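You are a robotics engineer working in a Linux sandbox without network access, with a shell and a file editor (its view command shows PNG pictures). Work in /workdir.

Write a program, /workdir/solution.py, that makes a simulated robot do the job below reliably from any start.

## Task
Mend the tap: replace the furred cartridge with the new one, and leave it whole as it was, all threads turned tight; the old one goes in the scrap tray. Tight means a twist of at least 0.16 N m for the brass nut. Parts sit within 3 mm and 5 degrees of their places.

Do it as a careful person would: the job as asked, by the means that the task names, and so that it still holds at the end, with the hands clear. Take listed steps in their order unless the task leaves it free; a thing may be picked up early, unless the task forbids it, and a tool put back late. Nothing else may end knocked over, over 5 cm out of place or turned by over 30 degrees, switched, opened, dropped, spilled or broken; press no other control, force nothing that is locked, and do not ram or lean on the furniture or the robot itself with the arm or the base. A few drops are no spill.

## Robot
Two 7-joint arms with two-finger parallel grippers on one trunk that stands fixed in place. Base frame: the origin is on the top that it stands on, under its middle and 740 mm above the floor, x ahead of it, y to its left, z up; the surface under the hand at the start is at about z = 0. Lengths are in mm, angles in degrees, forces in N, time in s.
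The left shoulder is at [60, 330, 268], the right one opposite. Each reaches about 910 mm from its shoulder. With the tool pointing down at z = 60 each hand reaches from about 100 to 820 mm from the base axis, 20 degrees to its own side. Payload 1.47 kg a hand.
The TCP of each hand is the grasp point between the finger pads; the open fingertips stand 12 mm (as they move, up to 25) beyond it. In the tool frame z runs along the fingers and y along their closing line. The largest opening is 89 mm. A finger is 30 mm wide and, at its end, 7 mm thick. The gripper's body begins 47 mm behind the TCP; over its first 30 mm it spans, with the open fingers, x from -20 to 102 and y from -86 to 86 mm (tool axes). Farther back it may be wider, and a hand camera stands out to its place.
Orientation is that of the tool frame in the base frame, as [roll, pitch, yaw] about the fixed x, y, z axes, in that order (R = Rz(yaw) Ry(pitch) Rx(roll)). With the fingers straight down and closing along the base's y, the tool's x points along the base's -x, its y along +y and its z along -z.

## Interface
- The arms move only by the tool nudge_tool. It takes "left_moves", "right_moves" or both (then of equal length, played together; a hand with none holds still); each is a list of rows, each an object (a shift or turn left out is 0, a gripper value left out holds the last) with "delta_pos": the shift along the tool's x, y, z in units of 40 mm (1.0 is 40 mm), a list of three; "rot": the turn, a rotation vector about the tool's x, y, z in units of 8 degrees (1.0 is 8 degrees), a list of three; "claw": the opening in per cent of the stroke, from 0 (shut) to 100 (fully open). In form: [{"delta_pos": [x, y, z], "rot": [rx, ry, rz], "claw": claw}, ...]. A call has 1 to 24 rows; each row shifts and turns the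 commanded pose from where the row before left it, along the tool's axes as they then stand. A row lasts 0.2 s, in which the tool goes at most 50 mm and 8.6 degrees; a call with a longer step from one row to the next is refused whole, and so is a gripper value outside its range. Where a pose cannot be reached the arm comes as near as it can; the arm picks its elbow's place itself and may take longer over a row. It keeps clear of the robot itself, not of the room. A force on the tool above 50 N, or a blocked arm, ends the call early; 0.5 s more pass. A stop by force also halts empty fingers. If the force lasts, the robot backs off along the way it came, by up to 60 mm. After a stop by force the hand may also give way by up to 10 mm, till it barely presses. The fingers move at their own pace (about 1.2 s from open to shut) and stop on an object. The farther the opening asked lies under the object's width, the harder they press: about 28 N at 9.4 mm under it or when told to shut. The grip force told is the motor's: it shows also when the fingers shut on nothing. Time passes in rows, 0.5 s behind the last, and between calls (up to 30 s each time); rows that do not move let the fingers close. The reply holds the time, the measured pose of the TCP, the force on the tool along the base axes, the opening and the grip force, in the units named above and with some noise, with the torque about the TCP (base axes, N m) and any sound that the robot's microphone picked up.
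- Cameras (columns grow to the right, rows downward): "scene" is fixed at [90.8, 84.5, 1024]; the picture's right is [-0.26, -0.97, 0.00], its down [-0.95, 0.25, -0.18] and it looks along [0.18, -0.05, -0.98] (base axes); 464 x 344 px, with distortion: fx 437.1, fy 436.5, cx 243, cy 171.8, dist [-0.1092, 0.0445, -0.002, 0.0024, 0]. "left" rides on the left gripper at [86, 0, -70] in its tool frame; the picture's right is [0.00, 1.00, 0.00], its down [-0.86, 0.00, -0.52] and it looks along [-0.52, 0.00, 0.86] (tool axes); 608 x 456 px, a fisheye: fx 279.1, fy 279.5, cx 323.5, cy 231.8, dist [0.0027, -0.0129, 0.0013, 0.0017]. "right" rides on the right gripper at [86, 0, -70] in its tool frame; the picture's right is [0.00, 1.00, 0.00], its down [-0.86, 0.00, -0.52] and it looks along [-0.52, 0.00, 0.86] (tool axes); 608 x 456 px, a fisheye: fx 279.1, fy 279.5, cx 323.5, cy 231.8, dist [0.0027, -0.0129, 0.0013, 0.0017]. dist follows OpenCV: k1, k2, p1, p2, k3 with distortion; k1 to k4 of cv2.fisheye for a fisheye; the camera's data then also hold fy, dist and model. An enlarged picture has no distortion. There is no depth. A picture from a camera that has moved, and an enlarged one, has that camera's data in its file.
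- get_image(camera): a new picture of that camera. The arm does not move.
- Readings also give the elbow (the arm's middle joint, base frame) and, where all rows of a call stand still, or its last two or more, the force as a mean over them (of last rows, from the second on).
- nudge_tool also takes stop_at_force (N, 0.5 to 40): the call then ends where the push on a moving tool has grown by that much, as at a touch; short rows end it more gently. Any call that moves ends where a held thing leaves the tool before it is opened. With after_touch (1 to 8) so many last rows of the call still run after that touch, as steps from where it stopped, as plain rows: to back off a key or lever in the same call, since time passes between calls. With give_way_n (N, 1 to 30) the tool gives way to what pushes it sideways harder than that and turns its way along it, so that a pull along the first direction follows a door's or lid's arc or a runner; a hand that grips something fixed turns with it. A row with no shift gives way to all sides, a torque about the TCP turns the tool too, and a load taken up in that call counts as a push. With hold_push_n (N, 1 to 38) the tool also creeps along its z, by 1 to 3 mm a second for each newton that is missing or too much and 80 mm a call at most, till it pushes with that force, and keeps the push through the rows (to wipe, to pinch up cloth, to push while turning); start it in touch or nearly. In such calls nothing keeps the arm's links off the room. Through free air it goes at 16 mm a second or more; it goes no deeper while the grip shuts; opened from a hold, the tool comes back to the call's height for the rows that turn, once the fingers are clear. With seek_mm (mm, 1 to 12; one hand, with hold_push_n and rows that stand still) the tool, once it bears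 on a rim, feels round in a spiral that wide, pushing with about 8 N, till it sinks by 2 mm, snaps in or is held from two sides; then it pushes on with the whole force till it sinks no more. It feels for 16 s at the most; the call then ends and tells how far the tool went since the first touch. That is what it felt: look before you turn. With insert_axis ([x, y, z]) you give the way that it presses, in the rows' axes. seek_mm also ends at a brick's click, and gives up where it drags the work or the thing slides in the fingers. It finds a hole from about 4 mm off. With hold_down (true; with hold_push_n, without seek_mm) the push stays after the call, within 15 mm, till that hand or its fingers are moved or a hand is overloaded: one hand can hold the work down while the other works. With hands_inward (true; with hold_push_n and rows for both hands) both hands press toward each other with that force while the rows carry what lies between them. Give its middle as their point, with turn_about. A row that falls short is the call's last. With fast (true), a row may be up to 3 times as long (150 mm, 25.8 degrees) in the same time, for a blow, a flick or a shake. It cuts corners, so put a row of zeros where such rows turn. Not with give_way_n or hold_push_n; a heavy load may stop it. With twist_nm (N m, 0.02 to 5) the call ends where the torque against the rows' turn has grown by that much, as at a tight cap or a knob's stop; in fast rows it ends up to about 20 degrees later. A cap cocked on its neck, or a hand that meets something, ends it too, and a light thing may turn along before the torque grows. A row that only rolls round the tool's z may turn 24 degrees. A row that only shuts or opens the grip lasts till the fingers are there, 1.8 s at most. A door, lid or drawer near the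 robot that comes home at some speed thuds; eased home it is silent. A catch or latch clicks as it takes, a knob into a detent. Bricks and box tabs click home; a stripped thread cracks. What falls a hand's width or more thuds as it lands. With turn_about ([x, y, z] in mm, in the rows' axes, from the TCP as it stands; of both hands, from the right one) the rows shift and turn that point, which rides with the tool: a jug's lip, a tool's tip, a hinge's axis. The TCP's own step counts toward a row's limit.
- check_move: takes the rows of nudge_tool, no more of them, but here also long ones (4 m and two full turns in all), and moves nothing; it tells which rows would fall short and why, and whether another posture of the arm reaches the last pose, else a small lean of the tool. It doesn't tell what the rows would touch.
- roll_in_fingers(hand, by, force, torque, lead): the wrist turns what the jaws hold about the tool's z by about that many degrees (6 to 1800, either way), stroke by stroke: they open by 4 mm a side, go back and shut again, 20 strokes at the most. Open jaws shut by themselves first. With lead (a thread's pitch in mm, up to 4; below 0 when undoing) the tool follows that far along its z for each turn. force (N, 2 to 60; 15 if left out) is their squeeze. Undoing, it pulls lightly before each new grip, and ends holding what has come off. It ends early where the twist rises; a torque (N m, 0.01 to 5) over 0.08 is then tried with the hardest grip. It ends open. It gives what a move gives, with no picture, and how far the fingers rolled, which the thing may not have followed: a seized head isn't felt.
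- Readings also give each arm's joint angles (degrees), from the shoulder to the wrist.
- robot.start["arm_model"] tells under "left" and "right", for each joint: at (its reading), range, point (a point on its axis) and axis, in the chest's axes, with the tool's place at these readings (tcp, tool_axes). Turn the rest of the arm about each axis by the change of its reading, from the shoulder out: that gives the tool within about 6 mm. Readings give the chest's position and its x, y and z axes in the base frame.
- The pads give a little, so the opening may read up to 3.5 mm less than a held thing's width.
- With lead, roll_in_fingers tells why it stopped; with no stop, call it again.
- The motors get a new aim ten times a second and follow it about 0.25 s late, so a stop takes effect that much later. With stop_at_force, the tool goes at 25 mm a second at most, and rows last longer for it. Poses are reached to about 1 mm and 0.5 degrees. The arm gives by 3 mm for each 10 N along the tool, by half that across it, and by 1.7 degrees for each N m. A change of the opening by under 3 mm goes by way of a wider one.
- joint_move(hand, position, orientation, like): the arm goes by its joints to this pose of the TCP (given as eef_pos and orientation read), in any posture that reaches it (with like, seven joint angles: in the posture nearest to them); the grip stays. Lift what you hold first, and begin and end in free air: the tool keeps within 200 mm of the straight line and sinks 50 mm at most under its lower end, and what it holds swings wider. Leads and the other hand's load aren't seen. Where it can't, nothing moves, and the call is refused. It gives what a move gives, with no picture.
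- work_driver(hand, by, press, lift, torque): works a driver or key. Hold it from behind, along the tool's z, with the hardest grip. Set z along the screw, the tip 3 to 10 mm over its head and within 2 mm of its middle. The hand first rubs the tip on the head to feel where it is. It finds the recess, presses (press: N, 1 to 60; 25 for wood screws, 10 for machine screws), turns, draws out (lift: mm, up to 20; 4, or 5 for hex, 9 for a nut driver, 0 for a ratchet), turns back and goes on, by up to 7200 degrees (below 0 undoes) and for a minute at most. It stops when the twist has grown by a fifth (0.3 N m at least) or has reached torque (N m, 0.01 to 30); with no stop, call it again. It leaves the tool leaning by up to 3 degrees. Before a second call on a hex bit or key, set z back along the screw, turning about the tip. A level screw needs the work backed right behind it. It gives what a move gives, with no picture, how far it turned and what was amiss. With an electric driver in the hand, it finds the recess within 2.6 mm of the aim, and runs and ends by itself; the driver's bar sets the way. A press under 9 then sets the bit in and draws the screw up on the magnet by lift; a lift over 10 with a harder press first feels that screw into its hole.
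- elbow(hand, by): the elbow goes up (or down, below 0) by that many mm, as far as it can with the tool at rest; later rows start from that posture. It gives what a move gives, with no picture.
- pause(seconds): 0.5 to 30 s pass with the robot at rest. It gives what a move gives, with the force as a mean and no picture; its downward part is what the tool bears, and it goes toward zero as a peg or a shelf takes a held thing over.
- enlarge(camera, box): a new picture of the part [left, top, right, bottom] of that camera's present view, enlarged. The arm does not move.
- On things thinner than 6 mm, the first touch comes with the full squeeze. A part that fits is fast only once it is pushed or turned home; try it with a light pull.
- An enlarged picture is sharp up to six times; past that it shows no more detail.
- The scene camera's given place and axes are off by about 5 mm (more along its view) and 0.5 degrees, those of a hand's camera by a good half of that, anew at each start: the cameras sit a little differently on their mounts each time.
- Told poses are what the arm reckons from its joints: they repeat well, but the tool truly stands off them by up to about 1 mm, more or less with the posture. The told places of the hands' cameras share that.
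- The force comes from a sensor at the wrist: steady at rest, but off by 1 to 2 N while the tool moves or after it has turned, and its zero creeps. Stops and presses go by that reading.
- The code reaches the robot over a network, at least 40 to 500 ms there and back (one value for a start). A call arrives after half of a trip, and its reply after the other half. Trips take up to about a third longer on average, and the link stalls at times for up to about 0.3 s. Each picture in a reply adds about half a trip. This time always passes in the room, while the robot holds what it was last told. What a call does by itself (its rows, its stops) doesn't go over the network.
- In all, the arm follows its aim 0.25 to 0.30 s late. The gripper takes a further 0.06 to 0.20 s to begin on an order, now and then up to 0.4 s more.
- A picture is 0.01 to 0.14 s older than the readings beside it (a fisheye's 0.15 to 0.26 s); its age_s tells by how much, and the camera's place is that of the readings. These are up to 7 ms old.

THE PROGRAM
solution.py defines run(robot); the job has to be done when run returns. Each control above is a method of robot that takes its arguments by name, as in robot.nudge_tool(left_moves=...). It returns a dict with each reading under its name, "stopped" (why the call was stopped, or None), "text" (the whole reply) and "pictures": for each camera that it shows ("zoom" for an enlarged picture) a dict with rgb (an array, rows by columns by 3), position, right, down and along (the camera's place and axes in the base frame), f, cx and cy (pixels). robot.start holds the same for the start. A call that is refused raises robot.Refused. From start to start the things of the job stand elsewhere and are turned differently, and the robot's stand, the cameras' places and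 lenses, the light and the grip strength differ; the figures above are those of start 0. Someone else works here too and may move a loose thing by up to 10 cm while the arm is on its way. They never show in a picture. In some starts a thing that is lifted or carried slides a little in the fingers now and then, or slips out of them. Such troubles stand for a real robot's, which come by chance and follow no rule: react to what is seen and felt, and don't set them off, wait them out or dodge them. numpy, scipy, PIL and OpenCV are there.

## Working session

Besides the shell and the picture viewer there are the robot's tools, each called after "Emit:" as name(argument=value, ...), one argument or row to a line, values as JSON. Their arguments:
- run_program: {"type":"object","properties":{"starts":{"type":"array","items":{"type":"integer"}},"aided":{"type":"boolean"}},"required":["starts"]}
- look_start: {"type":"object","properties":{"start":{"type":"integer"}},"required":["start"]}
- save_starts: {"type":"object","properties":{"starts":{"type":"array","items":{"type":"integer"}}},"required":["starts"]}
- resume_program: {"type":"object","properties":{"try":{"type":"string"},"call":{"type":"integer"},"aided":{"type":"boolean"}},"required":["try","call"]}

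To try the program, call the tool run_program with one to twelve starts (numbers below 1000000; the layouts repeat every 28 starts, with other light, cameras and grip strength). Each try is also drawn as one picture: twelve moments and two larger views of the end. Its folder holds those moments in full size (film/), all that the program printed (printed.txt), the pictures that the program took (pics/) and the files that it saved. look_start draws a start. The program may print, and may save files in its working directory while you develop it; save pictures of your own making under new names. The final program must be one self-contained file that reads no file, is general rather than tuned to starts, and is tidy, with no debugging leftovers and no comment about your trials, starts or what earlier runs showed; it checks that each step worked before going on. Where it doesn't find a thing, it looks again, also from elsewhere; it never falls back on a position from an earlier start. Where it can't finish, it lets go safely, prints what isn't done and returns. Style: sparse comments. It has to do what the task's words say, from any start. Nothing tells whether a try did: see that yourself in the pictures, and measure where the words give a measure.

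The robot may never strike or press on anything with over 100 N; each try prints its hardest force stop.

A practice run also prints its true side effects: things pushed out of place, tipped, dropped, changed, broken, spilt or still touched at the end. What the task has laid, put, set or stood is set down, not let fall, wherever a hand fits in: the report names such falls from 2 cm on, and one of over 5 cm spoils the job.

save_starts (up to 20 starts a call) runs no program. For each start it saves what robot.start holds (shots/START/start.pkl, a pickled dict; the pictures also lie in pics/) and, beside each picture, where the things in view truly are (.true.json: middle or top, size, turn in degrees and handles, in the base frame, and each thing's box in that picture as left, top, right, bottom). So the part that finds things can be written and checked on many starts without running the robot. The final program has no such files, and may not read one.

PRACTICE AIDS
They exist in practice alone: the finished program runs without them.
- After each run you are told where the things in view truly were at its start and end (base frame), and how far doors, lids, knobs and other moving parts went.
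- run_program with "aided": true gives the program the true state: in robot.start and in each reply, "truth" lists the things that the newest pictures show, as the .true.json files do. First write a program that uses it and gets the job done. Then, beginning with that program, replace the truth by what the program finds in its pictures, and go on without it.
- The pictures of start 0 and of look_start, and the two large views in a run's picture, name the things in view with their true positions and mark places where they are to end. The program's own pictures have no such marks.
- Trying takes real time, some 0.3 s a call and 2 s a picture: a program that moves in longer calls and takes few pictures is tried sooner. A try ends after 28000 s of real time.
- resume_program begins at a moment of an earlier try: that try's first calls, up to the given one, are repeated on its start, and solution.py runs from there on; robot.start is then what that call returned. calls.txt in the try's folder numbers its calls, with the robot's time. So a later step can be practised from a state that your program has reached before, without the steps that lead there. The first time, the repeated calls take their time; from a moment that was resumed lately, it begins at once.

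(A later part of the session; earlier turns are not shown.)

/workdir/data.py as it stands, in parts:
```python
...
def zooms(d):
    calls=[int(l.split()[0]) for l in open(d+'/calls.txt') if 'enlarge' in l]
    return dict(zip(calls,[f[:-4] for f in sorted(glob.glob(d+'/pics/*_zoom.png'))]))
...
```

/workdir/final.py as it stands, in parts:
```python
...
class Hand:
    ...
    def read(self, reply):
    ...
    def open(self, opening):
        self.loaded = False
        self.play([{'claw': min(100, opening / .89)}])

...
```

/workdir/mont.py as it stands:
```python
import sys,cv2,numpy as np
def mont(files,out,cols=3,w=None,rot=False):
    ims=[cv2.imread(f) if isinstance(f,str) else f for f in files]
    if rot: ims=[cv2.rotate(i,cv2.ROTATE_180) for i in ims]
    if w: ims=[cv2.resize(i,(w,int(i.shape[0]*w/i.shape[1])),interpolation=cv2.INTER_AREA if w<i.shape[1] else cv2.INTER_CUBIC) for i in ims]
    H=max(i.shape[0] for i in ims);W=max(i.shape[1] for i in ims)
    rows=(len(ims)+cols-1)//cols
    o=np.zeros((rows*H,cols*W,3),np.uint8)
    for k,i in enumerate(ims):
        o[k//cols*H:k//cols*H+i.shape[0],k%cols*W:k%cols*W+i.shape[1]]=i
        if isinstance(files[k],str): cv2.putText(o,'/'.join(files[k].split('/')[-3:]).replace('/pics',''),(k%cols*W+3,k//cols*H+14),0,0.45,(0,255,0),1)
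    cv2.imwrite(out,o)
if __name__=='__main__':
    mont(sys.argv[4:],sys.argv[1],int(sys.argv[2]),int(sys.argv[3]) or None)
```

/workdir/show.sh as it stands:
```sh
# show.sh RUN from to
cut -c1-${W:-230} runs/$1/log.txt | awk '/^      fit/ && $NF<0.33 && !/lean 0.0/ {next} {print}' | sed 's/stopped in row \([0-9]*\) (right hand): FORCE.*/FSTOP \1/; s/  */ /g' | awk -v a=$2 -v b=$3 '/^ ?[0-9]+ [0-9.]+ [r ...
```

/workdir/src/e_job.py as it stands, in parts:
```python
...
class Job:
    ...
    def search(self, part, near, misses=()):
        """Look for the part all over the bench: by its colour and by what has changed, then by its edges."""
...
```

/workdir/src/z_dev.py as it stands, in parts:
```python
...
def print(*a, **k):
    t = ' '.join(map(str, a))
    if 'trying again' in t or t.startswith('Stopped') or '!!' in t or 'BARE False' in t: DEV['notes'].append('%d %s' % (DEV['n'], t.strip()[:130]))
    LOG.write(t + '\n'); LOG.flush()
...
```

```bash
cd /workdir; W=220 sh show.sh 034_start171 203 244; echo -----; W=220 sh show.sh 034_start169 300 365 | cut -c1-200 | uniq | head -70
```

```text
204 429.6 r [308.4 207.8 269.4] e [-0.01 0.16 0.81] yaw 108.8 lean 0.5 F [-1.8 -1.1 -2.1] M [ 0.14 -0.27 0.01] w 34.7 J7 -29 
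205 432.1 r [309.1 207.7 226.8] e [ 0.69 0.06 38.42] yaw 108.7 lean 0.5 F [-0.1 0.2 -0.4] M [-0.03 -0.01 0. ] w 34.7 J7 -28 
206 433.2 r [309.1 207.8 217.7] e [ 0.69 0.16 29.32] yaw 108.7 lean 0.4 F [0.1 0. 0.1] M [0. 0.01 0. ] w 39.4 J7 -28 
!! drop mount new cartridge [309.1 207.8 217.7]
207 434.3 r [309. 207.8 218. ] e [ 0.59 0.16 29.62] yaw 108.7 lean 0.4 F [0. 0.1 0. ] M [-0.01 0. 0.01] w 39.4 J7 -28 
208 436.0 r [309. 207.8 217.9] e [ 0.59 0.16 29.52] yaw 108.7 lean 0.4 F [-0.1 0. 0. ] M [0. 0.01 0. ] w 9.9 J7 -28 
fit the new cartridge: it slipped out of the fingers; trying again
## let_go cpu 64
209 437.7 r [309.1 207.8 217.8] e [ 0.1 0. -0.1] yaw 108.7 lean 0.4 F [-0.1 0.1 0. ] M [-0.01 -0.01 -0.01] w 51.3 J7 -28 
210 439.2 r [308.8 207.2 245.1] e [-0.2 -0.6 -0.38] yaw 108.7 lean 0.4 F [-0.2 -0.1 0. ] M [ 0.01 -0.03 -0.01] w 51.3 J7 -29 
211 440.7 r [308.7 209.4 248.9] e [ 0.3 0.44 -0.1 ] yaw 108.7 lean 0.1 F [-0.1 0.1 0. ] M [-0.02 -0.02 -0.01] w 51.3 J7 -29 
 fit n=212 pos [308.72 208.68 118.96] lean 0.1 yaw 108.6 match 0.68
 fit n=212 pos [308.68 208.76 119.4 ] lean 0.1 yaw 108.6 match 0.70
 fit n=212 pos [308.67 208.77 119.45] lean 0.1 yaw 108.6 match 0.69
 SEEN new cartridge [308.63 208.8 161.4 ] yaw 108.6 lean 0.1 true [309.0, 208.0, 159.0] yaw -117.0 tilt 0 @441
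## take new cartridge cpu 64
213 442.2 r [308.7 209.4 249. ] e [0.05 0.62 0.05] yaw 108.7 lean 0.1 F [-0.1 0.2 -0.1] M [-0.02 -0.02 0. ] w 51.3 J7 -29 
214 446.5 r [308.6 209. 167.6] e [-0.05 0.22 0.3 ] yaw 108.7 lean 0.1 F [-0.1 -0.1 0.1] M [ 0.01 -0.01 0.01] w 51.3 J7 -27 
215 448.0 r [308.6 209. 167.8] e [-0.04 0.16 0.43] yaw 108.7 lean 0.1 F [ 0. -0.2 0.3] M [0.01 0. 0.01] w 34.7 J7 -27 
216 450.3 r [308.5 208.7 190.4] e [-0.14 -0.14 1. ] yaw 108.7 lean 0.2 F [ 0. 0.3 -0.7] M [-0.04 0. 0. ] w 34.7 J7 -28 
## mount new cartridge cpu 64
217 452.6 r [316.3 185.7 268.7] e [-0.06 0.2 0.3 ] yaw 108.7 lean 0.1 F [-0.1 0.1 -0.4] M [-0.01 -0.01 0. ] w 34.7 J7 -32 
 fit n=218 pos [316.56 184.89 219.87] lean 0.0 yaw 108.6 match 0.69
 HELD new cartridge True [-0.43 0.26 49.2 ] [0.12 0.23 0.08] true [316.0, 185.0, 260.0] yaw -117.0 tilt 0 @453
 fit n=219 pos [308.66 208.84 1.8 ] lean 0.0 yaw 108.6 match 0.74
 TAP [308.66 208.84 0. ] 108.6
220 455.0 r [308. 208.6 269.2] e [-0.11 -0.72 0.72] yaw 108.7 lean 0.1 F [ 0. 0.1 -0.5] M [-0.02 0. 0.01] w 34.7 J7 -30 
221 459.3 r [308.9 208.7 188.6] e [ 0.79 -0.62 0.39] yaw 108.7 lean 0.1 F [ 0. -0.1 -0.5] M [0.02 0.01 0. ] w 34.7 J7 -27 
222 464.5 r [308.9 209.7 167.9] e [0.79 0.38 9.69] yaw 108.7 lean 0.1 F [ 0. -0.5 0.7] M [ 0. 0.01 -0.01] w 34.7 J7 -27 FSTOP 21
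 LOWER new cartridge True [0.79 0.38 1.69]
223 465.8 r [307.9 209.2 167.8] e [-1. -0.5 -0.1] yaw 108.7 lean 0.1 F [0. 0.1 0. ] M [0. 0.01 0. ] w 50.7 J7 -27 
224 468.3 r [308.2 208.7 251.9] e [-0.7 -1. -0.1] yaw 108.7 lean 0.4 F [ 0.1 -0.1 -0.1] M [0.02 0. 0. ] w 50.7 J7 -29 
 fit n=225 pos [307.75 208.72 119.11] lean 0.1 yaw 108.6 match 0.70
 fit n=225 pos [307.73 208.77 119.4 ] lean 0.0 yaw 108.6 match 0.71
 fit n=225 pos [307.72 208.78 119.45] lean 0.0 yaw 108.6 match 0.71
 SEEN new cartridge [307.69 208.78 161.45] yaw 108.6 lean 0.0 true [308.0, 209.0, 159.0] yaw -117.0 tilt 0 @468
fit the new cartridge: it is not home; trying again
## let_go cpu 65
226 470.1 r [308.2 208.7 251.8] e [ 0. 0. -0.1] yaw 108.7 lean 0.4 F [ 0. -0.1 -0.1] M [ 0.01 -0.02 0. ] w 58.8 J7 -29 
227 471.0 r [308.2 208.7 251.8] e [ 0. 0. -0.1] yaw 108.7 lean 0.4 F [ 0. -0.1 0. ] M [0.02 0. 0. ] w 58.8 J7 -29 
228 472.5 r [307.8 209.5 251.9] e [0.09 0.72 0.45] yaw 108.7 lean 0.4 F [-0.1 0. 0. ] M [-0.01 -0.02 0.01] w 50.7 J7 -29 
 fit n=229 pos [307.86 209. 119.31] lean 0.0 yaw 108.6 match 0.71
 fit n=229 pos [307.86 208.99 119.27] lean 0.0 yaw 108.6 match 0.71
 fit n=229 pos [307.85 209.01 119.34] lean 0.0 yaw 108.6 match 0.71
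 SEEN new cartridge [307.86 209.01 161.27] yaw 108.6 lean 0.0 true [308.0, 209.0, 159.0] yaw -117.0 tilt 0 @472
## take new cartridge cpu 66
230 473.9 r [307.9 209.4 251.9] e [0.04 0.4 0.3 ] yaw 108.7 lean 0.3 F [0.1 0. 0.1] M [0. 0.01 0. ] w 50.7 J7 -29 
231 478.2 r [307.9 208.8 166.3] e [ 0.04 -0.2 -0.87] yaw 108.6 lean 0.3 F [-0.2 0. 0. ] M [ 0. -0.02 0.01] w 50.7 J7 -27 
232 479.8 r [308.1 208.9 166.7] e [ 0.23 -0.05 -0.25] yaw 108.6 lean 0.3 F [ 0.5 -0.2 0.5] M [ 0.04 -0.04 0.01] w 34.7 J7 -27 
233 482.1 r [307.9 209.1 188.1] e [ 0.03 0.15 -0.33] yaw 108.7 lean 0.3 F [ 0. 0.1 -0.6] M [0. 0.01 0.01] w 34.7 J7 -28 
## mount new cartridge cpu 66
234 484.5 r [316.8 185.3 267.2] e [-0.07 0.25 -0.23] yaw 108.6 lean 0.1 F [ 0.2 0.2 -0.6] M [-0.03 0.02 -0.01] w 34.7 J7 -32 
 fit n=235 pos [316.67 184.6 219.16] lean 0.3 yaw 108.5 match 0.67
 HELD new cartridge True [-0.2 0.27 47.97] [ 0.15 0.15 -0.01] true [317.0, 185.0, 260.0] yaw -118.0 tilt 0 @484
 fit n=236 pos [308.3 209.1 1.8] lean 0.0 yaw 108.6 match 0.74
 TAP [308.3 209.1 0. ] 108.6
237 487.0 r [307.9 209.4 266.9] e [ 0.09 0.12 -0.48] yaw 108.5 lean 0.1 F [ 0.1 -0.1 -0.5] M [0.01 0.01 0. ] w 34.7 J7 -30 
238 491.3 r [308.3 209.5 187.4] e [0.49 0.22 0.44] yaw 108.5 lean 0.4 F [ 0.1 0.1 -0.7] M [-0.01 0.01 -0.01] w 34.7 J7 -27 
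239 496.3 r [308.8 210. 166.8] e [0.99 0.72 9.84] yaw 108.5 lean 0.4 F [ 0.1 -0.4 1.1] M [-0.01 0. 0. ] w 34.7 J7 -26 FSTOP 21
 LOWER new cartridge True [0.99 0.72 1.84]
240 497.6 r [308.6 209.4 166.5] e [-0.2 -0.6 -0.3] yaw 108.5 lean 0.4 F [0. 0. 0.] M [-0.01 0.01 0. ] w 50.7 J7 -26 
241 500.1 r [308.7 209. 251.9] e [-0.1 -1. -0.1] yaw 108.5 lean 0.4 F [0. 0. 0.] M [-0.01 0. 0. ] w 50.7 J7 -29 
 fit n=242 pos [308.32 209.6 119.45] lean 0.1 yaw 108.6 match 0.72
 fit n=242 pos [308.33 209.58 119.34] lean 0.1 yaw 108.6 match 0.72
 fit n=242 pos [308.33 209.59 119.36] lean 0.1 yaw 108.6 match 0.72
 SEEN new cartridge [308.28 209.58 161.36] yaw 108.6 lean 0.1 true [308.0, 209.0, 159.0] yaw -118.0 tilt 0 @500
fit the new cartridge: it is not home; trying again
## let_go cpu 66
243 502.0 r [308.7 209. 251.8] e [ 0. 0. -0.1] yaw 108.6 lean 0.4 F [0. 0. 0.] M [0. 0.02 0. ] w 58.8 J7 -29 
244 502.9 r [308.7 209. 251.8] e [ 0. 0. -0.1] yaw 108.6 lean 0.4 F [0. 0. 0.1] M [0. 0. 0.] w 58.8 J7 -29 
-----
300 634.1 r [ 323.1 -301.1 42.3] e [-0.22 -0.1 0.54] yaw 76.1 lean 0.1 F [-0.5 0. 0.3] M [ 0. -0.05 0. ] w 54.1 J7 -34 
## mount shroud cpu 79
301 635.5 r [ 312.9 -237.9 91.7] e [ 54.27 -345.48 -171.42] yaw 76.1 lean 0.2 F [-0.3 0. -0.3] M [ 0. -0.03 0. ] w 54.1 J7 -26 
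302 636.7 r [ 303.2 -175.1 91.4] e [ 44.57 -282.68 -171.72] yaw 76.1 lean 0.2 F [-0.2 0.1 0. ] M [-0.01 -0.01 0. ] w 58.8 J7 -18 
!! drop mount shroud [ 303.2 -175.1 91.4]
303 637.7 r [ 303.1 -175.6 91.3] e [ 44.47 -283.18 -171.82] yaw 76.1 lean 0.1 F [ 0. 0.3 -0.1] M [-0.04 0.01 0. ] w 58.8 J7 -18 
304 639.5 r [ 303.1 -175.6 91.3] e [ 44.47 -283.18 -171.82] yaw 76.1 lean 0.1 F [-0.2 0.3 -0.1] M [-0.05 -0.02 0. ] w 0.0 J7 -18 
fit the shroud: it slipped out of the fingers; trying again
## let_go cpu 79
305 641.3 r [ 303.2 -175.6 91.2] e [ 0.1 0. -0.1] yaw 76.1 lean 0.1 F [-0.2 0.4 -0.1] M [-0.06 -0.02 0. ] w 69.5 J7 -18 
306 644.0 r [ 302.8 -174.7 245.9] e [-0.3 0.9 0.57] yaw 76.1 lean 0.1 F [0.2 0. 0.1] M [0. 0.05 0. ] w 69.5 J7 -18 
## search shroud cpu 79
307 647.9 r [ 329.9 -220.6 399.3] e [-0.1 -0.6 -0.7] yaw 165.0 lean 19.9 F [-2.4 0.4 -1.5] M [-0.03 -0.24 0. ] w 88.4 J7 -99 
 fit n=309 pos [ 206.91 -226.73 45.37] lean 179.4 yaw 180.0 match 0.47
 fit n=310 pos [ 312.62 -107.43 26.17] lean 90.1 yaw 4.4 match 0.40
 fit n=310 pos [ 313.05 -112.86 63.78] lean 91.4 yaw 4.0 match 0.37
312 659.1 r [329.7 59.3 400.2] e [-0.3 -0.7 0.2] yaw 165.0 lean 19.9 F [-2.2 0.4 -1.3] M [-0.04 -0.24 0.02] w 88.4 J7 -91 
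 fit n=314 pos [ 208.07 -227.71 43.82] lean 179.9 yaw -180.0 match 0.71
316 665.6 r [ 242.4 -147.4 227.2] e [34.34 80.36 66.38] yaw -19.8 lean 14.5 F [ 0.7 -0.1 0.3] M [0. 0.12 0.02] w 88.4 J7 75 
317 669.0 r [ 208. -227.9 161. ] e [-0.06 -0.14 0.18] yaw -89.8 lean 0.2 F [-0.3 0.3 0. ] M [-0.05 -0.02 0. ] w 88.4 J7 143 
320 674.6 r [ 208.4 -228.2 160.9] e [ 0.34 -0.44 0.08] yaw 85.0 lean 0.4 F [ 0.1 0.6 -0.2] M [-0.09 0.03 0.02] w 88.4 J7 1 
321 676.2 r [ 208.4 -228.6 160.6] e [ 0.34 -0.84 -0.22] yaw 89.8 lean 0.0 F [-0.3 0.3 -0.1] M [-0.05 -0.04 0. ] w 88.4 J7 -2 
 fit n=322 pos [ 207.32 -226.22 45.06] lean 180.0 yaw -180.0 match 0.79
 fit n=322 pos [ 207.32 -226.22 45.06] lean 180.0 yaw 174.1 match 0.79
 EXAMINED shroud True [ 207.32 -226.2 22.06] lean 180.0 [0.03 0. 0. ] true [207.0, -226.0, 23.0] yaw -45.0 tilt 180 @676 tray [332.01 -94.17 8. ] 4.8 true [331.0, -95.0, 22.0] yaw -86.0 tilt 0 @676
 check: right hand would fall short: row 2 (row 2: the arm would meet the robot's body; short by 93.0 mm and 0.0 degrees; another posture of the arm
 check: right hand would fall short: row 2 (row 2: the arm would meet the robot's body; short by 70.0 mm and 0.0 degrees; another posture of the arm
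 check: right hand would fall short: row 2 (row 2: the arm would meet the robot's body; short by 93.0 mm and 0.0 degrees; another posture of the arm
 check: right hand would fall short: row 2 (row 2: the arm would meet the robot's body; short by 58.0 mm and 0.0 degrees; another posture of the arm
 check: right hand would fall short: row 2 (row 2: the arm would meet the robot's body; short by 60.0 mm and 0.0 degrees; another posture of the arm
 check: right hand would fall short: row 2 (row 2: the arm would meet the robot's body; short by 72.0 mm and 0.0 degrees; another posture of the arm
 check: right hand would fall short: row 2 (row 2: the arm would meet the robot's body; short by 60.0 mm and 0.0 degrees; another posture of the arm
 check: right hand would fall short: row 2 (row 2: the arm would meet the robot's body; short by 58.0 mm and 0.0 degrees; another posture of the arm
 check: right hand would fall short: row 2 (row 2: the arm would meet the robot's body; short by 60.0 mm and 0.0 degrees; another posture of the arm
 check: right hand would fall short: row 2 (row 2: the arm would meet the robot's body; short by 58.0 mm and 0.0 degrees; another posture of the arm
 check: right hand would fall short: row 2 (row 2: the arm would meet the robot's body; short by 72.0 mm and 0.0 degrees; another posture of the arm
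 check: right hand would fall short: row 2 (row 2: the arm would meet the robot's body; short by 60.0 mm and 0.0 degrees; another posture of the arm
 check: right hand would fall short: row 2 (row 2: the arm would meet the robot's body; short by 70.0 mm and 0.0 degrees; another posture of the arm
 check: right hand would fall short: row 2 (row 2: the arm would meet the robot's body; short by 60.0 mm and 0.0 degrees; another posture of the arm
 check: right hand would fall short: row 2 (row 2: the arm would meet the robot's body; short by 92.0 mm and 0.0 degrees; another posture of the arm
 check: right hand would fall short: row 2 (row 2: the arm would meet the robot's body; short by 96.0 mm and 0.0 degrees; another posture of the arm
 check: right hand would fall short: row 2 (row 2: the arm would meet the robot's body; short by 72.0 mm and 0.0 degrees; another posture of the arm
 check: right hand would fall short: row 2 (row 2: the arm would meet the robot's body; short by 94.0 mm and 0.0 degrees; another posture of the arm
 check: right hand would fall short: row 2 (row 2: the arm would meet the robot's body; short by 93.0 mm and 0.0 degrees; another posture of the arm
 check: right hand would fall short: row 2 (row 2: the arm would meet the robot's body; short by 60.0 mm and 0.0 degrees; another posture of the arm
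 check: right hand would fall short: row 2 (row 2: the arm would meet the robot's body; short by 84.0 mm and 0.0 degrees; another posture of the arm
 check: right hand would fall short: row 2 (row 2: the arm would meet the robot's body; short by 76.0 mm and 0.0 degrees; another posture of the arm
 check: right hand would fall short: row 2 (row 2: the arm would meet the robot's body; short by 60.0 mm and 0.0 degrees; another posture of the arm
 check: right hand would fall short: row 2 (row 2: the arm would meet the robot's body; short by 90.0 mm and 0.0 degrees; another posture of the arm
 check: right hand would fall short: row 2 (row 2: the arm would meet the robot's body; short by 48.0 mm and 0.0 degrees; another posture of the arm
 check: right hand would fall short: row 2 (row 2: the arm would meet the robot's body; short by 91.0 mm and 0.0 degrees; another posture of the arm
 check: right hand would fall short: row 2 (row 2: the arm would meet the robot's body; short by 60.0 mm and 0.0 degrees; another posture of the arm
 check: right hand would fall short: row 2 (row 2: the arm would meet the robot's body; short by 48.0 mm and 0.0 degrees; another posture of the arm
 check: right hand would fall short: row 2 (row 2: the arm would meet the robot's body; short by 70.0 mm and 0.0 degrees; another posture of the arm
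 check: right hand would fall short: row 2 (row 2: the arm would meet the robot's body; short by 60.0 mm and 0.0 degrees; another posture of the arm
Stopped: the shroud is out of reach. Not done: fit the shroud, fit the lever, fit the cap, point the lever along the spout
## let_go cpu 100
363 691.2 r [ 208.4 -228.6 160.6] e [ 0.25 -0.63 -0.16] yaw 89.8 lean 0.0 F [-0.4 0. -0.2] M [-0.02 -0.06 0.01] w 88.4 J7 -2 
364 693.2 r [ 208.2 -228.3 245.7] e [ 0.05 -0.33 0.4 ] yaw 89.8 lean 0.1 F [-0.2 0.1 -0.5] M [-0.02 -0.02 0. ] w 88.4 J7 0 
365 694.8 r [ 208.3 -228.2 335.8] e [ 0.14 -0.15 0.49] yaw 89.8 lean 0.1 F [-0.3 0.3 -0.1] M [-0.05 -0.04 0. ] w 88.4 J7 0 
```

```bash
cd /workdir && W=200 sh show.sh 034_start177 62 144 | head -120; ls runs/034_start177/fit*
```

```text
 62 120.8 r [350.4 -75.5 229.5] e [-51.78 219.13 138.55] yaw 85.5 lean 0.3 F [ 0.1 0.1 -0.3] M [-0.01 0.02 0. ] w 54.0 J7 -44 
 63 122.2 r [353.1 -88. 160.4] e [-49.08 206.63 69.45] yaw 85.6 lean 0.2 F [ 0.1 -0.1 -0.2] M [0.01 0.02 0.01] w 58.8 J7 -45 heard: thud, thud
!! drop park shroud [353.1 -88. 160.4]
 64 123.2 r [353.1 -88. 160.4] e [-49.08 206.63 69.45] yaw 85.6 lean 0.2 F [0.2 0. 0. ] M [-0.01 0.03 0. ] w 58.8 J7 -45 
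 65 124.8 r [353.1 -88. 160.3] e [-49.08 206.63 69.35] yaw 85.6 lean 0.2 F [ 0.1 -0.1 -0.1] M [0.01 0.02 0. ] w 0.0 J7 -45 
take off the shroud: it slipped out of the fingers; trying again
## let_go cpu 13
 66 126.5 r [353.1 -87.9 160.3] e [0. 0.1 0. ] yaw 85.6 lean 0.2 F [-0.1 0. -0.2] M [ 0. -0.01 0. ] w 69.9 J7 -45 
 67 128.5 r [353. -87.8 245.7] e [-0.1 0.2 0.32] yaw 85.6 lean 0.3 F [-0.1 0.1 -0.4] M [-0.02 -0.02 0. ] w 70.5 J7 -45 
## search shroud cpu 13
 68 132.1 r [ 330.5 -219.3 400. ] e [0.5 0.7 0. ] yaw 164.6 lean 20.2 F [ 0.5 -0.2 -0.3] M [ 0.03 0.07 -0.01] w 88.8 J7 -138 
 fit n=70 pos [ 583.27 -171.78 24.93] lean 89.9 yaw 126.0 match 0.58
 fit n=70 pos [ 586.86 -173.31 21.11] lean 94.2 yaw -114.5 match 0.36
 fit n=71 pos [297. 311.9 31.33] lean 87.7 yaw -1.3 match 0.33
 73 144.1 r [329. 60.1 399.6] e [-1. 0.1 -0.4] yaw 165.0 lean 19.8 F [ 0.6 -0.2 -0.1] M [ 0.04 0.07 -0.01] w 88.8 J7 -118 
 79 154.2 r [ 571.3 -152.2 244.9] e [ 0.2 0.07 -0.4 ] yaw -144.1 lean 0.2 F [ 0.6 0. -0.6] M [ 0.01 0.06 -0.02] w 88.8 J7 -174 
 !! moved mixer tap leaflet [565.0, 80.0, 133.0] [577.0, 72.0, 133.0] 0
 82 159.8 r [ 571.3 -151.8 245.9] e [0.2 0.47 0.6 ] yaw 40.7 lean 0.2 F [0. 0. 0.] M [0. 0.01 0.01] w 88.8 J7 -12 
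 83 161.4 r [ 571.5 -152.1 245.6] e [0.4 0.17 0.3 ] yaw 35.9 lean 0.2 F [-0.2 -0.2 0.1] M [ 0.03 -0.02 0.01] w 88.8 J7 -8 
 fit n=84 pos [ 583.83 -170.64 25.93] lean 89.5 yaw 120.4 match 0.33
 EXAMINED shroud False [ 571.1 -152.27 24.99] lean 89.9 [0.12 0.08 0. ] true [556.0, -162.0, 27.0] yaw -148.0 tilt 90 @161 tray [ 346. -114. 8.] 180.0 true [348.0, -113.0, 22.0] yaw -88.0 til
## search shroud cpu 37
 85 176.2 r [ 330.6 -219.2 400.1] e [0.6 0.8 0.1] yaw 164.8 lean 19.8 F [ 0.5 -0.1 -0.3] M [ 0.03 0.07 -0.01] w 88.8 J7 -159 
 fit n=87 pos [ 566.76 -182.98 24.74] lean 89.9 yaw 121.5 match 0.53
 fit n=87 pos [ 567.57 -183.64 23.61] lean 91.4 yaw -136.8 match 0.40
 90 187.2 r [329.9 59.6 400.6] e [-0.1 -0.4 0.6] yaw 165.0 lean 19.9 F [ 0.6 -0.2 -0.2] M [ 0.04 0.07 -0.01] w 88.8 J7 -108 
 fit n=94 pos [474.46 -59.33 42.45] lean 68.0 yaw 0.0 match 0.33
 95 200.9 r [ 420.2 -171.6 399.9] e [ 0.2 0.18 -0.1 ] yaw 165.0 lean 20.0 F [ 0.4 -0.2 -0.4] M [ 0.04 0.07 -0.02] w 88.8 J7 -146 
 fit n=97 pos [ 566.3 -182.49 24.69] lean 89.9 yaw 121.5 match 0.44
 fit n=97 pos [ 555.62 -112.47 28.21] lean 67.5 yaw 0.0 match 0.38
 fit n=97 pos [ 555.78 -101.45 26.44] lean 67.5 yaw -14.0 match 0.39
101 212.2 r [ 554.7 -163. 245.7] e [-0.15 0.31 0.4 ] yaw -148.4 lean 0.1 F [ 0.6 -0.1 -0.6] M [ 0.02 0.05 -0.02] w 88.8 J7 -174 
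104 217.8 r [ 555.6 -163.4 245.2] e [ 0.75 -0.09 -0.1 ] yaw 36.0 lean 0.0 F [-0.2 0. 0. ] M [ 0.01 -0.01 0. ] w 88.8 J7 -10 
105 219.5 r [ 555.5 -163.3 245.2] e [ 0.65 0.01 -0.1 ] yaw 31.7 lean 0.1 F [0.1 0.2 0.1] M [-0.02 0.02 0. ] w 88.8 J7 -6 
 fit n=106 pos [ 567.34 -182.01 25.52] lean 89.6 yaw 98.4 match 0.37
 EXAMINED shroud False [ 554.85 -163.31 24.79] lean 89.9 [0.12 0.07 0. ] true [556.0, -162.0, 27.0] yaw -148.0 tilt 90 @220 tray [ 346. -114. 8.] 180.0 true [348.0, -113.0, 22.0] yaw -88.0 til
## search shroud cpu 74
107 235.1 r [ 330.3 -219.6 400.1] e [0.3 0.4 0.1] yaw 165.2 lean 20.0 F [ 0.4 -0.1 -0.3] M [ 0.03 0.06 -0.01] w 88.8 J7 -158 
 fit n=109 pos [ 566.69 -182.97 24.85] lean 89.8 yaw 122.4 match 0.51
 fit n=110 pos [ 626.79 -140.07 25.41] lean 84.6 yaw 94.6 match 0.33
112 248.9 r [330.5 60.7 400.9] e [0.5 0.7 0.9] yaw 164.9 lean 20.1 F [ 0.4 -0.4 0. ] M [ 0.06 0.04 -0.02] w 88.8 J7 -109 
117 257.9 r [ 419.8 -182.6 400.7] e [-0.2 0.38 0.7 ] yaw 164.8 lean 20.1 F [ 0.4 0. -0.2] M [0.01 0.05 0. ] w 88.8 J7 -148 
 fit n=119 pos [ 566.2 -182.51 25.47] lean 89.9 yaw 125.5 match 0.45
 fit n=119 pos [ 555.02 -100.06 28.83] lean 67.5 yaw 32.5 match 0.39
 fit n=121 pos [783.29 443.84 50.81] lean 135.3 yaw -11.8 match 0.34
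122 269.7 r [259.5 -79.7 400.4] e [-0.5 0.3 0.4] yaw 164.8 lean 20.1 F [ 0.5 -0.1 -0.4] M [ 0.03 0.08 -0.01] w 88.8 J7 -141 
127 278.3 r [400.3 -79.8 400.3] e [0.3 0.2 0.3] yaw 164.8 lean 20.0 F [ 0.6 -0.1 -0.4] M [ 0.03 0.09 -0.01] w 88.8 J7 -132 
132 286.8 r [299.1 165.1 400. ] e [ 0.24 -0.32 0. ] yaw 164.9 lean 20.0 F [ 0.5 -0.1 -0.5] M [ 0.03 0.07 -0.01] w 88.8 J7 -92 
137 297.1 r [ 401.1 -379.3 400.1] e [1.1 0.7 0.1] yaw 164.8 lean 20.1 F [ 0.5 -0.2 -0.5] M [ 0.05 0.08 -0.02] w 88.8 J7 -175 
 fit n=139 pos [789.52 132.03 42.83] lean 69.7 yaw 156.4 match 0.33
 fit n=140 pos [797.22 141.63 35.62] lean 68.8 yaw 138.8 match 0.34
Stopped: the shroud was not found. Not done: take off the shroud, take off the nut, put the furred cartridge in the tray, fit the new cartridge, fit the nut, fit the shroud, fit the lever, fit the cap
## let_go cpu 126
142 306.9 r [ 401. -379.2 400.1] e [0.73 0.62 0.08] yaw 164.8 lean 20.1 F [ 0.4 -0.2 -0.6] M [ 0.04 0.07 -0.02] w 88.8 J7 -175 
143 307.6 r [ 401. -379.2 400.1] e [0.73 0.62 0.08] yaw 164.8 lean 20.1 F [ 0.5 -0.2 -0.4] M [ 0.05 0.07 -0.02] w 88.8 J7 -175 
144 308.4 r [ 401. -379.2 400.1] e [0.54 0.47 0.06] yaw 164.8 lean 20.1 F [ 0.5 -0.1 -0.4] M [ 0.03 0.08 -0.01] w 88.8 J7 -175 
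runs/034_start177/fit_008.jpg
runs/034_start177/fit_010.jpg
runs/034_start177/fit_012.jpg
runs/034_start177/fit_014.jpg
runs/034_start177/fit_016.jpg
runs/034_start177/fit_018.jpg
runs/034_start177/fit_020.jpg
runs/034_start177/fit_023.jpg
runs/034_start177/fit_025.jpg
runs/034_start177/fit_034.jpg
runs/034_start177/fit_040.jpg
runs/034_start177/fit_050.jpg
runs/034_start177/fit_056.jpg
runs/034_start177/fit_070.jpg
runs/034_start177/fit_071.jpg
runs/034_start177/fit_072.jpg
runs/034_start177/fit_075.jpg
runs/034_start177/fit_076.jpg
runs/034_start177/fit_077.jpg
runs/034_start177/fit_084.jpg
runs/034_start177/fit_087.jpg
runs/034_start177/fit_088.jpg
runs/034_start177/fit_089.jpg
runs/034_start177/fit_092.jpg
runs/034_start177/fit_093.jpg
runs/034_start177/fit_094.jpg
runs/034_start177/fit_097.jpg
runs/034_start177/fit_098.jpg
runs/034_start177/fit_099.jpg
runs/034_start177/fit_106.jpg
runs/034_start177/fit_109.jpg
runs/034_start177/fit_110.jpg
runs/034_start177/fit_111.jpg
runs/034_start177/fit_114.jpg
runs/034_start177/fit_115.jpg
runs/034_start177/fit_116.jpg
runs/034_start177/fit_119.jpg
runs/034_start177/fit_120.jpg
runs/034_start177/fit_121.jpg
runs/034_start177/fit_124.jpg
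runs/034_start177/fit_125.jpg
runs/034_start177/fit_126.jpg
runs/034_start177/fit_129.jpg
runs/034_start177/fit_130.jpg
runs/034_start177/fit_131.jpg
runs/034_start177/fit_134.jpg
runs/034_start177/fit_135.jpg
runs/034_start177/fit_136.jpg
runs/034_start177/fit_139.jpg
runs/034_start177/fit_140.jpg
runs/034_start177/fit_141.jpg
```

```bash
cd /workdir && python3 - <<'EOF'
from data import *
from mont import mont
d='runs/034_start177'; z=zooms(d)
ims=[cv2.imread(d+'/fit_070.jpg'),cv2.imread(d+'/fit_084.jpg'),cv2.imread(z[80]+'.png') if 80 in z else cv2.imread(z[84]+'.png'),cv2.imread(z[84]+'.png'),cv2.imread(d+'/fit_106.jpg'),cv2.imread(z[106]+'.png')]
import glob
ims+= [cv2.imread(f) for f in sorted(glob.glob(d+'/pics/*_right.png'))[1:3]]
mont([cv2.resize(i,(400,400)) for i in ims],'v/a.png',4)
EOF
for d in runs/033_* runs/034_*; do python3 - $d <<'EOF'
import re,sys,numpy as np
d=sys.argv[1]; L=open(d+'/log.txt').read()
cal=re.search(r'CAL \[(.*?)\]',L)[1]
out=[]
for seg in L.split('## ')[1:]:
    if seg.startswith(('mount','tighten')):
        for m in re.finditer(r'SEEN (\w+).*? \[ *(\S+) +(\S+) +(\S+) *\].*?true \[(\S+), (\S+), (\S+)\]',seg):
            if float(m[7])>130: out.append('%s %.1f'%(m[1][:3],float(m[4])-{'new':159,'nut':143.9,'shroud':146,'lever':180.2,'cap':198}[m[1]]))
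taps=re.findall(r'fit n=\d+ pos \[ *\S+ +\S+ +(\S+) *\].*\n   TAP',L)
print(d[-7:],'cal',' '.join(cal.split()),'|',' '.join(out[:6]),'| tapz',' '.join(taps[:5]))
EOF
done
```

```text
tart140 cal 1.86 0.25 0.24 -0.03 0.02 -0.02 | new 0.1 nut -0.1 shr -0.2 lev -0.5 cap -0.0 | tapz -0.46 0.04 0.31 -0.48 -0.38
tart141 cal 0.27 -1.51 0.06 0.19 -0.34 -0.17 | new -0.2 nut -0.2 shr -0.5 lev -0.3 cap -0.3 | tapz -0.33 -0.48 -0.17 0.22 -0.7
tart142 cal -0.37 -0.6 0.07 -0.08 0.03 0.01 | new -0.2 nut -0.2 shr -0.6 lev -0.5 cap -0.6 | tapz -0.48 0.49 -0.69 -0.71 -0.37
tart143 cal -1.92 -1.15 -0.47 0.18 -0.14 0.15 | new -0.3 nut -0.2 shr -0.6 lev -0.9 cap -0.5 | tapz -0.11 0.3 -0.3 -0.43 -0.41
tart144 cal 1.25 0.01 -3.72 -0.03 -0.03 -0.04 | new 0.1 nut -0.2 shr -0.3 lev -0.2 cap -0.3 | tapz -0.07 -0.46 -0.24 -0.47 -0.24
tart145 cal -0.54 -0.38 3.8 0.1 0.05 -0. | new 0.9 nut 0.5 shr 0.3 lev 0.2 cap 0.4 | tapz 0.05 0.09 0.47 0.58 0.97
tart146 cal -3.35 -1.79 4.7 -0.28 -0.04 0. | new -0.2 nut -0.0 shr -0.7 lev -0.2 cap -0.2 | tapz -0.56 -0.5 -0.21 -0.28 0.08
tart147 cal 0.02 1.71 0.85 -0.3 0.04 0.03 | new -0.2 nut -0.1 shr -0.7 lev -0.4 cap -0.1 | tapz -0.22 -0.34 -0.32 -0.7 0.26
tart148 cal -2.8 -0.84 -1.99 -0.04 -0.09 -0.02 | new 0.3 nut -0.1 shr -0.3 lev 0.2 cap -0.2 | tapz -0.04 0.38 -0.05 -0.56 -0.43
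tart149 cal 0.36 1.2 -0.1 0.15 -0.15 -0.09 | new -0.2 nut -0.3 shr -0.6 lev -0.5 cap -0.2 | tapz -0.39 -0.41 -0.39 -0.51 0.29
tart152 cal 1.03 0.28 3.67 -0.03 -0.14 -0.09 | new 0.1 nut 0.4 shr -0.7 lev 0.0 cap -0.0 | tapz -0.49 0.72 0.4 -0.25 0.17
tart153 cal -4.19 2.82 5.23 -0.26 0.12 0.12 | new 0.2 nut -0.2 shr -0.2 lev 0.0 cap -0.2 | tapz -0.25 -0.75 -0.24 -0.29 -0.03
tart168 cal -2.93 2.49 2.25 0.42 -0.02 0.03 | new 0.0 nut 0.3 shr 0.1 lev 0.1 cap 0.1 | tapz -0.27 0.3 0.23 0.29 -0.14
tart169 cal -1.27 -0.36 -5.85 -0.01 0.15 0.1 | new -0.4 nut -0.4 | tapz -0.31 -0.26
tart170 cal 1.65 1.81 2.4 0.25 0.16 0.05 | new 0.3 nut -0.1 shr -0.9 lev -0.7 cap -0.4 | tapz -0.02 0.16 -0.37 -0.72 -0.73
tart171 cal -1.55 3.59 -2.41 0.23 -0.12 -0.04 | new 2.4 new 2.4 new 2.4 new 2.3 new 2.1 new 2.4 | tapz 1.65 1.8 1.8 -0.01 1.82
tart172 cal -0.42 0.19 1.86 -0.28 -0.07 -0.04 | new -0.1 nut -0.0 shr -0.6 lev -0.7 cap -0.0 | tapz -0.12 0.31 0.83 -0.5 -0.78
tart173 cal 0.34 1.46 -4.14 0.01 -0.1 0.02 | new 0.8 nut -0.1 shr -0.2 lev 0.6 cap -0.2 | tapz -0.09 -0.69 0.15 0.1 -0.6
tart174 cal -2.79 -0.38 -3.25 0.07 -0.11 -0.03 | new 0.2 nut -0.9 shr -0.6 lev -0.3 cap 0.1 | tapz -0.2 0.07 0.74 0.14 -0.09
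tart175 cal -2.6 -0.74 8. 0.21 0.04 0.06 | new 0.3 nut -0.3 shr -0.7 lev -0.3 cap -0.1 | tapz -0.47 -0.02 0.47 -0.79 -0.55
tart176 cal 1.2 3.79 -4.41 0.07 0.13 0.05 | new -0.9 nut -0.2 shr -0.6 lev -0.6 cap -0.6 | tapz -0.78 -0.45 -0.51 -0.52 -0.22
tart177 cal 1.12 -1.01 -2.67 0.05 -0.04 -0.05 |  | tapz 
tart178 cal -1.3 -1.65 3.12 0.09 -0.01 0.01 | new -0.3 nut -0.2 shr -0.6 lev 0.1 cap -0.3 | tapz -0.53 -0.61 0.05 -0.1 -0.06
tart179 cal 1.01 2.07 -3.98 -0.23 0.19 0.09 | new -0.5 nut -0.2 shr -0.8 lev -0.3 cap -0.7 | tapz -0.94 -0.62 -0.25 -0.88 -0.39
```

View /workdir/v/a.png

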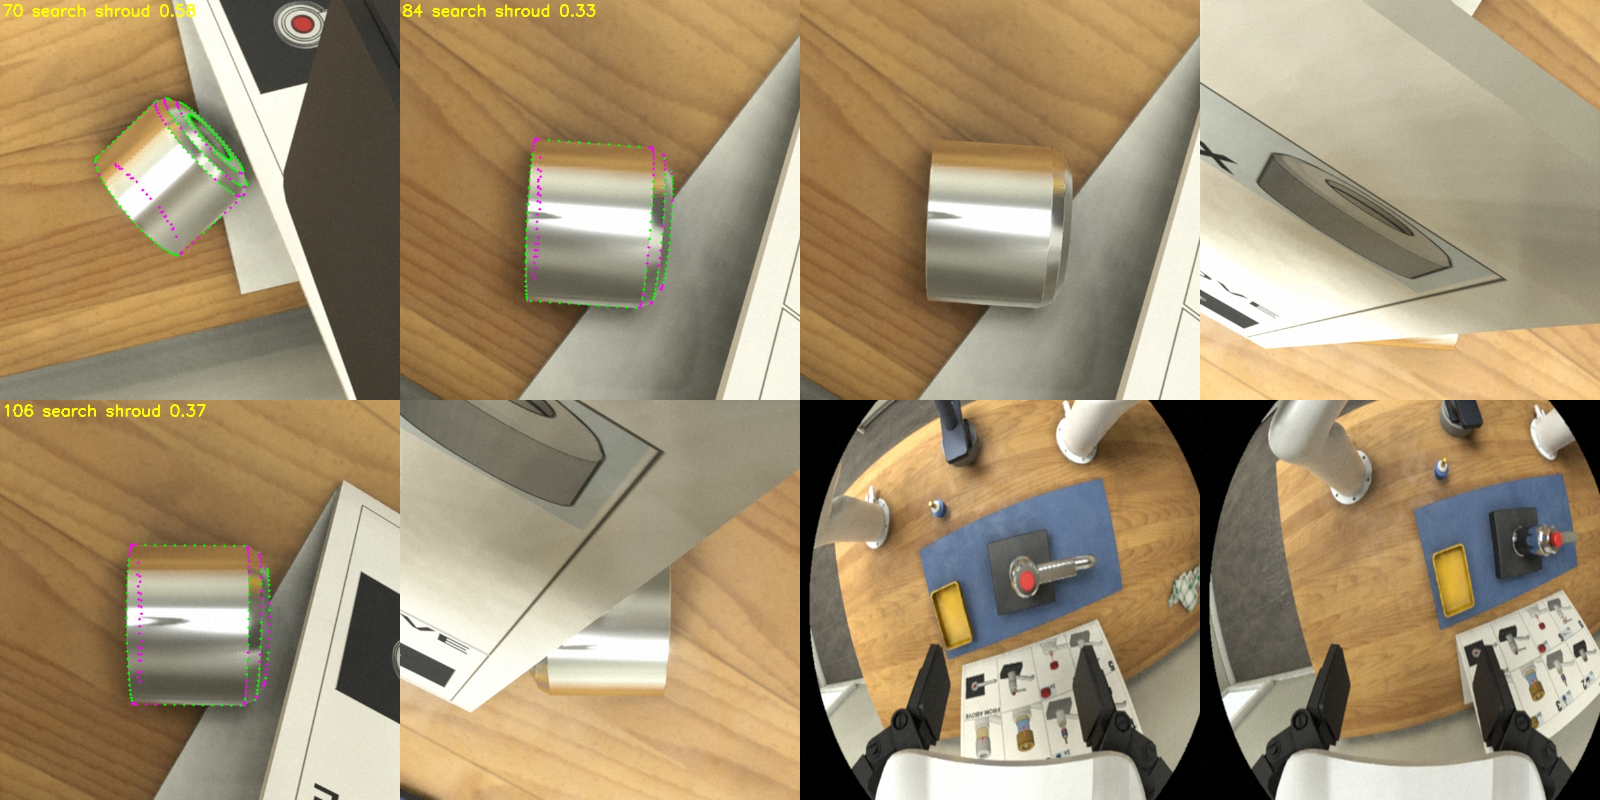

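```bash
cd /workdir && W=200 sh show.sh 034_start171 0 60 | grep -v '^ *[0-9]* [0-9.]* [rl] ' | head -50; W=200 sh show.sh 034_start171 60 204 | grep -E 'SEEN|HELD|TAP|LOWER|##'; python3 mont.py v/a.png 4 400 runs/034_start171/fit_00*.jpg runs/034_start171/fit_01*.jpg runs/034_start171/fit_020.jpg
```

```text
## survey cpu 1
 fit n=8 pos [307.37 213.81 -4.85] lean 0.0 yaw 0.0 match 0.51
 fit n=8 pos [307.26 212.89 -3.44] lean 0.0 yaw 108.9 match 0.50
## calibrate cpu 3
 fit n=10 pos [307.33 212.69 -3.69] lean 0.0 yaw 108.9 match 0.51
 fit n=12 pos [307.42 212.58 -3.41] lean 0.0 yaw 108.9 match 0.52
 fit n=15 pos [310.62 208.87 -3.38] lean 0.0 yaw 108.9 match 0.61
 fit n=17 pos [306.81 207.42 -3.64] lean 0.0 yaw 108.9 match 0.55
 fit n=19 pos [310.12 207.95 -4.41] lean 0.0 yaw 108.9 match 0.60
 fit n=21 pos [309.95 210.98 -3.55] lean 0.0 yaw 108.9 match 0.61
 CAL [-1.55 3.59 -2.41 0.23 -0.12 -0.04] [308.41 209.29 0. ] 108.93362662845799 true [309.0, 209.0, 198.0] yaw -71.0 tilt 0 @38
## search new cartridge cpu 5
 fit n=24 pos [195.22 -41.57 9.44] lean 0.4 yaw -0.0 match 0.82
 fit n=26 pos [308.69 209.35 190.89] lean 0.1 yaw 108.9 match 0.83
 fit n=26 pos [308.7 209.3 190.82] lean 0.2 yaw 108.9 match 0.83
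 fit n=26 pos [308.38 210.88 193.82] lean 0.8 yaw 108.9 match 0.51
 fit n=26 pos [308.7 209.3 190.82] lean 0.2 yaw 108.9 match 0.83
 SEEN cap [308.69 209.32 197.82] yaw 108.9 lean 0.2 true [309.0, 209.0, 198.0] yaw -71.0 tilt 0 @47
## take cap cpu 6
## park cap cpu 6
 BARE True (array([ 336., -204., 0.]), 19.892443989449802)
 fit n=35 pos [ 337.13 -203.88 48.82] lean 0.0 yaw 108.9 match 0.77
 HELD cap True [ 0.17 0.43 27.48] [-0.24 -0.39 -0.03] true [337.0, -204.0, 55.0] yaw -71.0 tilt 0 @64
 fit n=41 pos [308.63 209.2 170.71] lean 1.7 yaw 108.7 match 0.70
 fit n=41 pos [308.54 209.47 171.01] lean 1.4 yaw 108.7 match 0.71
 SEEN lever [297.63 241.76 180.16] yaw 108.7 lean 1.4 true [298.0, 241.0, 180.0] yaw -71.0 tilt 2 @77
## take lever cpu 10
## park lever cpu 10
 BARE True (array([ 420., -156., 0.]), 62.738192604276705)
 fit n=50 pos [ 431.67 -189.08 46.62] lean 2.1 yaw 108.9 match 0.67
 HELD lever True [-0.76 0.31 26.11] [ 0.14 -2.46 0.15] true [420.0, -156.0, 56.0] yaw -71.0 tilt 1 @97
!! drop park lever [ 431. -188.3 46.1]
take off the lever: it slipped out of the fingers; trying again
## let_go cpu 11
## search lever cpu 11
 fit n=59 pos [ 435.66 -189.96 0.16] lean 0.3 yaw 110.6 match 0.59
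 SEEN lever [ 424.8 -158. 11.76] yaw 109.5 lean 0.9 true [424.0, -158.0, 10.0] yaw -70.0 tilt 0 @143
## take lever cpu 28
## park lever cpu 28
 HELD lever True [-0.97 0.31 26.78] [-0.12 -1.31 0.81] true [419.0, -157.0, 58.0] yaw -72.0 tilt 0 @161
 SEEN shroud [309.07 209.34 148.48] yaw 108.9 lean 0.6 true [309.0, 209.0, 146.0] yaw -71.0 tilt 0 @174
## take shroud cpu 29
## park shroud cpu 29
## let_go cpu 30
## search shroud cpu 30
 SEEN shroud [ 404.6 -133.04 36.14] yaw 108.6 lean 8.9 true [405.0, -134.0, 34.0] yaw -71.0 tilt 9 @250
## take shroud cpu 59
## park shroud cpu 59
 HELD shroud True [ 0.47 0.41 42.66] [-0.13 0.03 -0.09] true [359.0, -277.0, 69.0] yaw -71.0 tilt 0 @265
 SEEN nut [309.18 209.52 146.23] yaw 108.9 lean 0.2 true [309.0, 209.0, 144.0] yaw -71.0 tilt 0 @279
## take nut cpu 61
## unscrew cpu 61
## park nut cpu 61
 HELD nut True [ 0.61 0.29 35.27] [ 0.21 0.3 -0.01] true [299.0, -145.0, 64.0] yaw -72.0 tilt 0 @371
 SEEN furred cartridge [308.27 209.39 161.6 ] yaw 108.9 lean 0.0 true [308.0, 209.0, 159.0] yaw -71.0 tilt 0 @382
## take furred cartridge cpu 62
## scrap furred cartridge cpu 62
 HELD furred cartridge True [ 0.33 0.3 49.33] [0.02 0.66 0.16] true [327.0, 29.0, 88.0] yaw -90.0 tilt 0 @397
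 SEEN furred cartridge [326.34 31.05 55.48] yaw 90.1 lean 0.0 true [326.0, 30.0, 54.0] yaw -90.0 tilt 0 @406
 SEEN new cartridge [195.39 -40.82 51.89] yaw -0.0 lean 0.2 true [196.0, -42.0, 50.0] yaw 105.0 tilt 0 @413
## take new cartridge cpu 64
## mount new cartridge cpu 64
 HELD new cartridge True [ 1.57 0.13 49.37] [0.33 0.36 0.08] true [316.0, 186.0, 260.0] yaw -131.0 tilt 0 @427
 TAP [308.4 208.96 0. ] 108.6[ WARN:0@0.023] global loadsave.cpp:275 findDecoder imread_('runs/034_start171/fit_020.jpg'): can't open/read file: check file path/integrity
Traceback (most recent call last):
  File "/workdir/mont.py", line 14, in <module>
    mont(sys.argv[4:],sys.argv[1],int(sys.argv[2]),int(sys.argv[3]) or None)
    ~~~~^^^^^^^^^^^^^^^^^^^^^^^^^^^^^^^^^^^^^^^^^^^^^^^^^^^^^^^^^^^^^^^^^^^^
  File "/workdir/mont.py", line 5, in mont
    if w: ims=[cv2.resize(i,(w,int(i.shape[0]*w/i.shape[1])),interpolation=cv2.INTER_AREA if w<i.shape[1] else cv2.INTER_CUBIC) for i in ims]
                                   ^^^^^^^
AttributeError: 'NoneType' object has no attribute 'shape'
```

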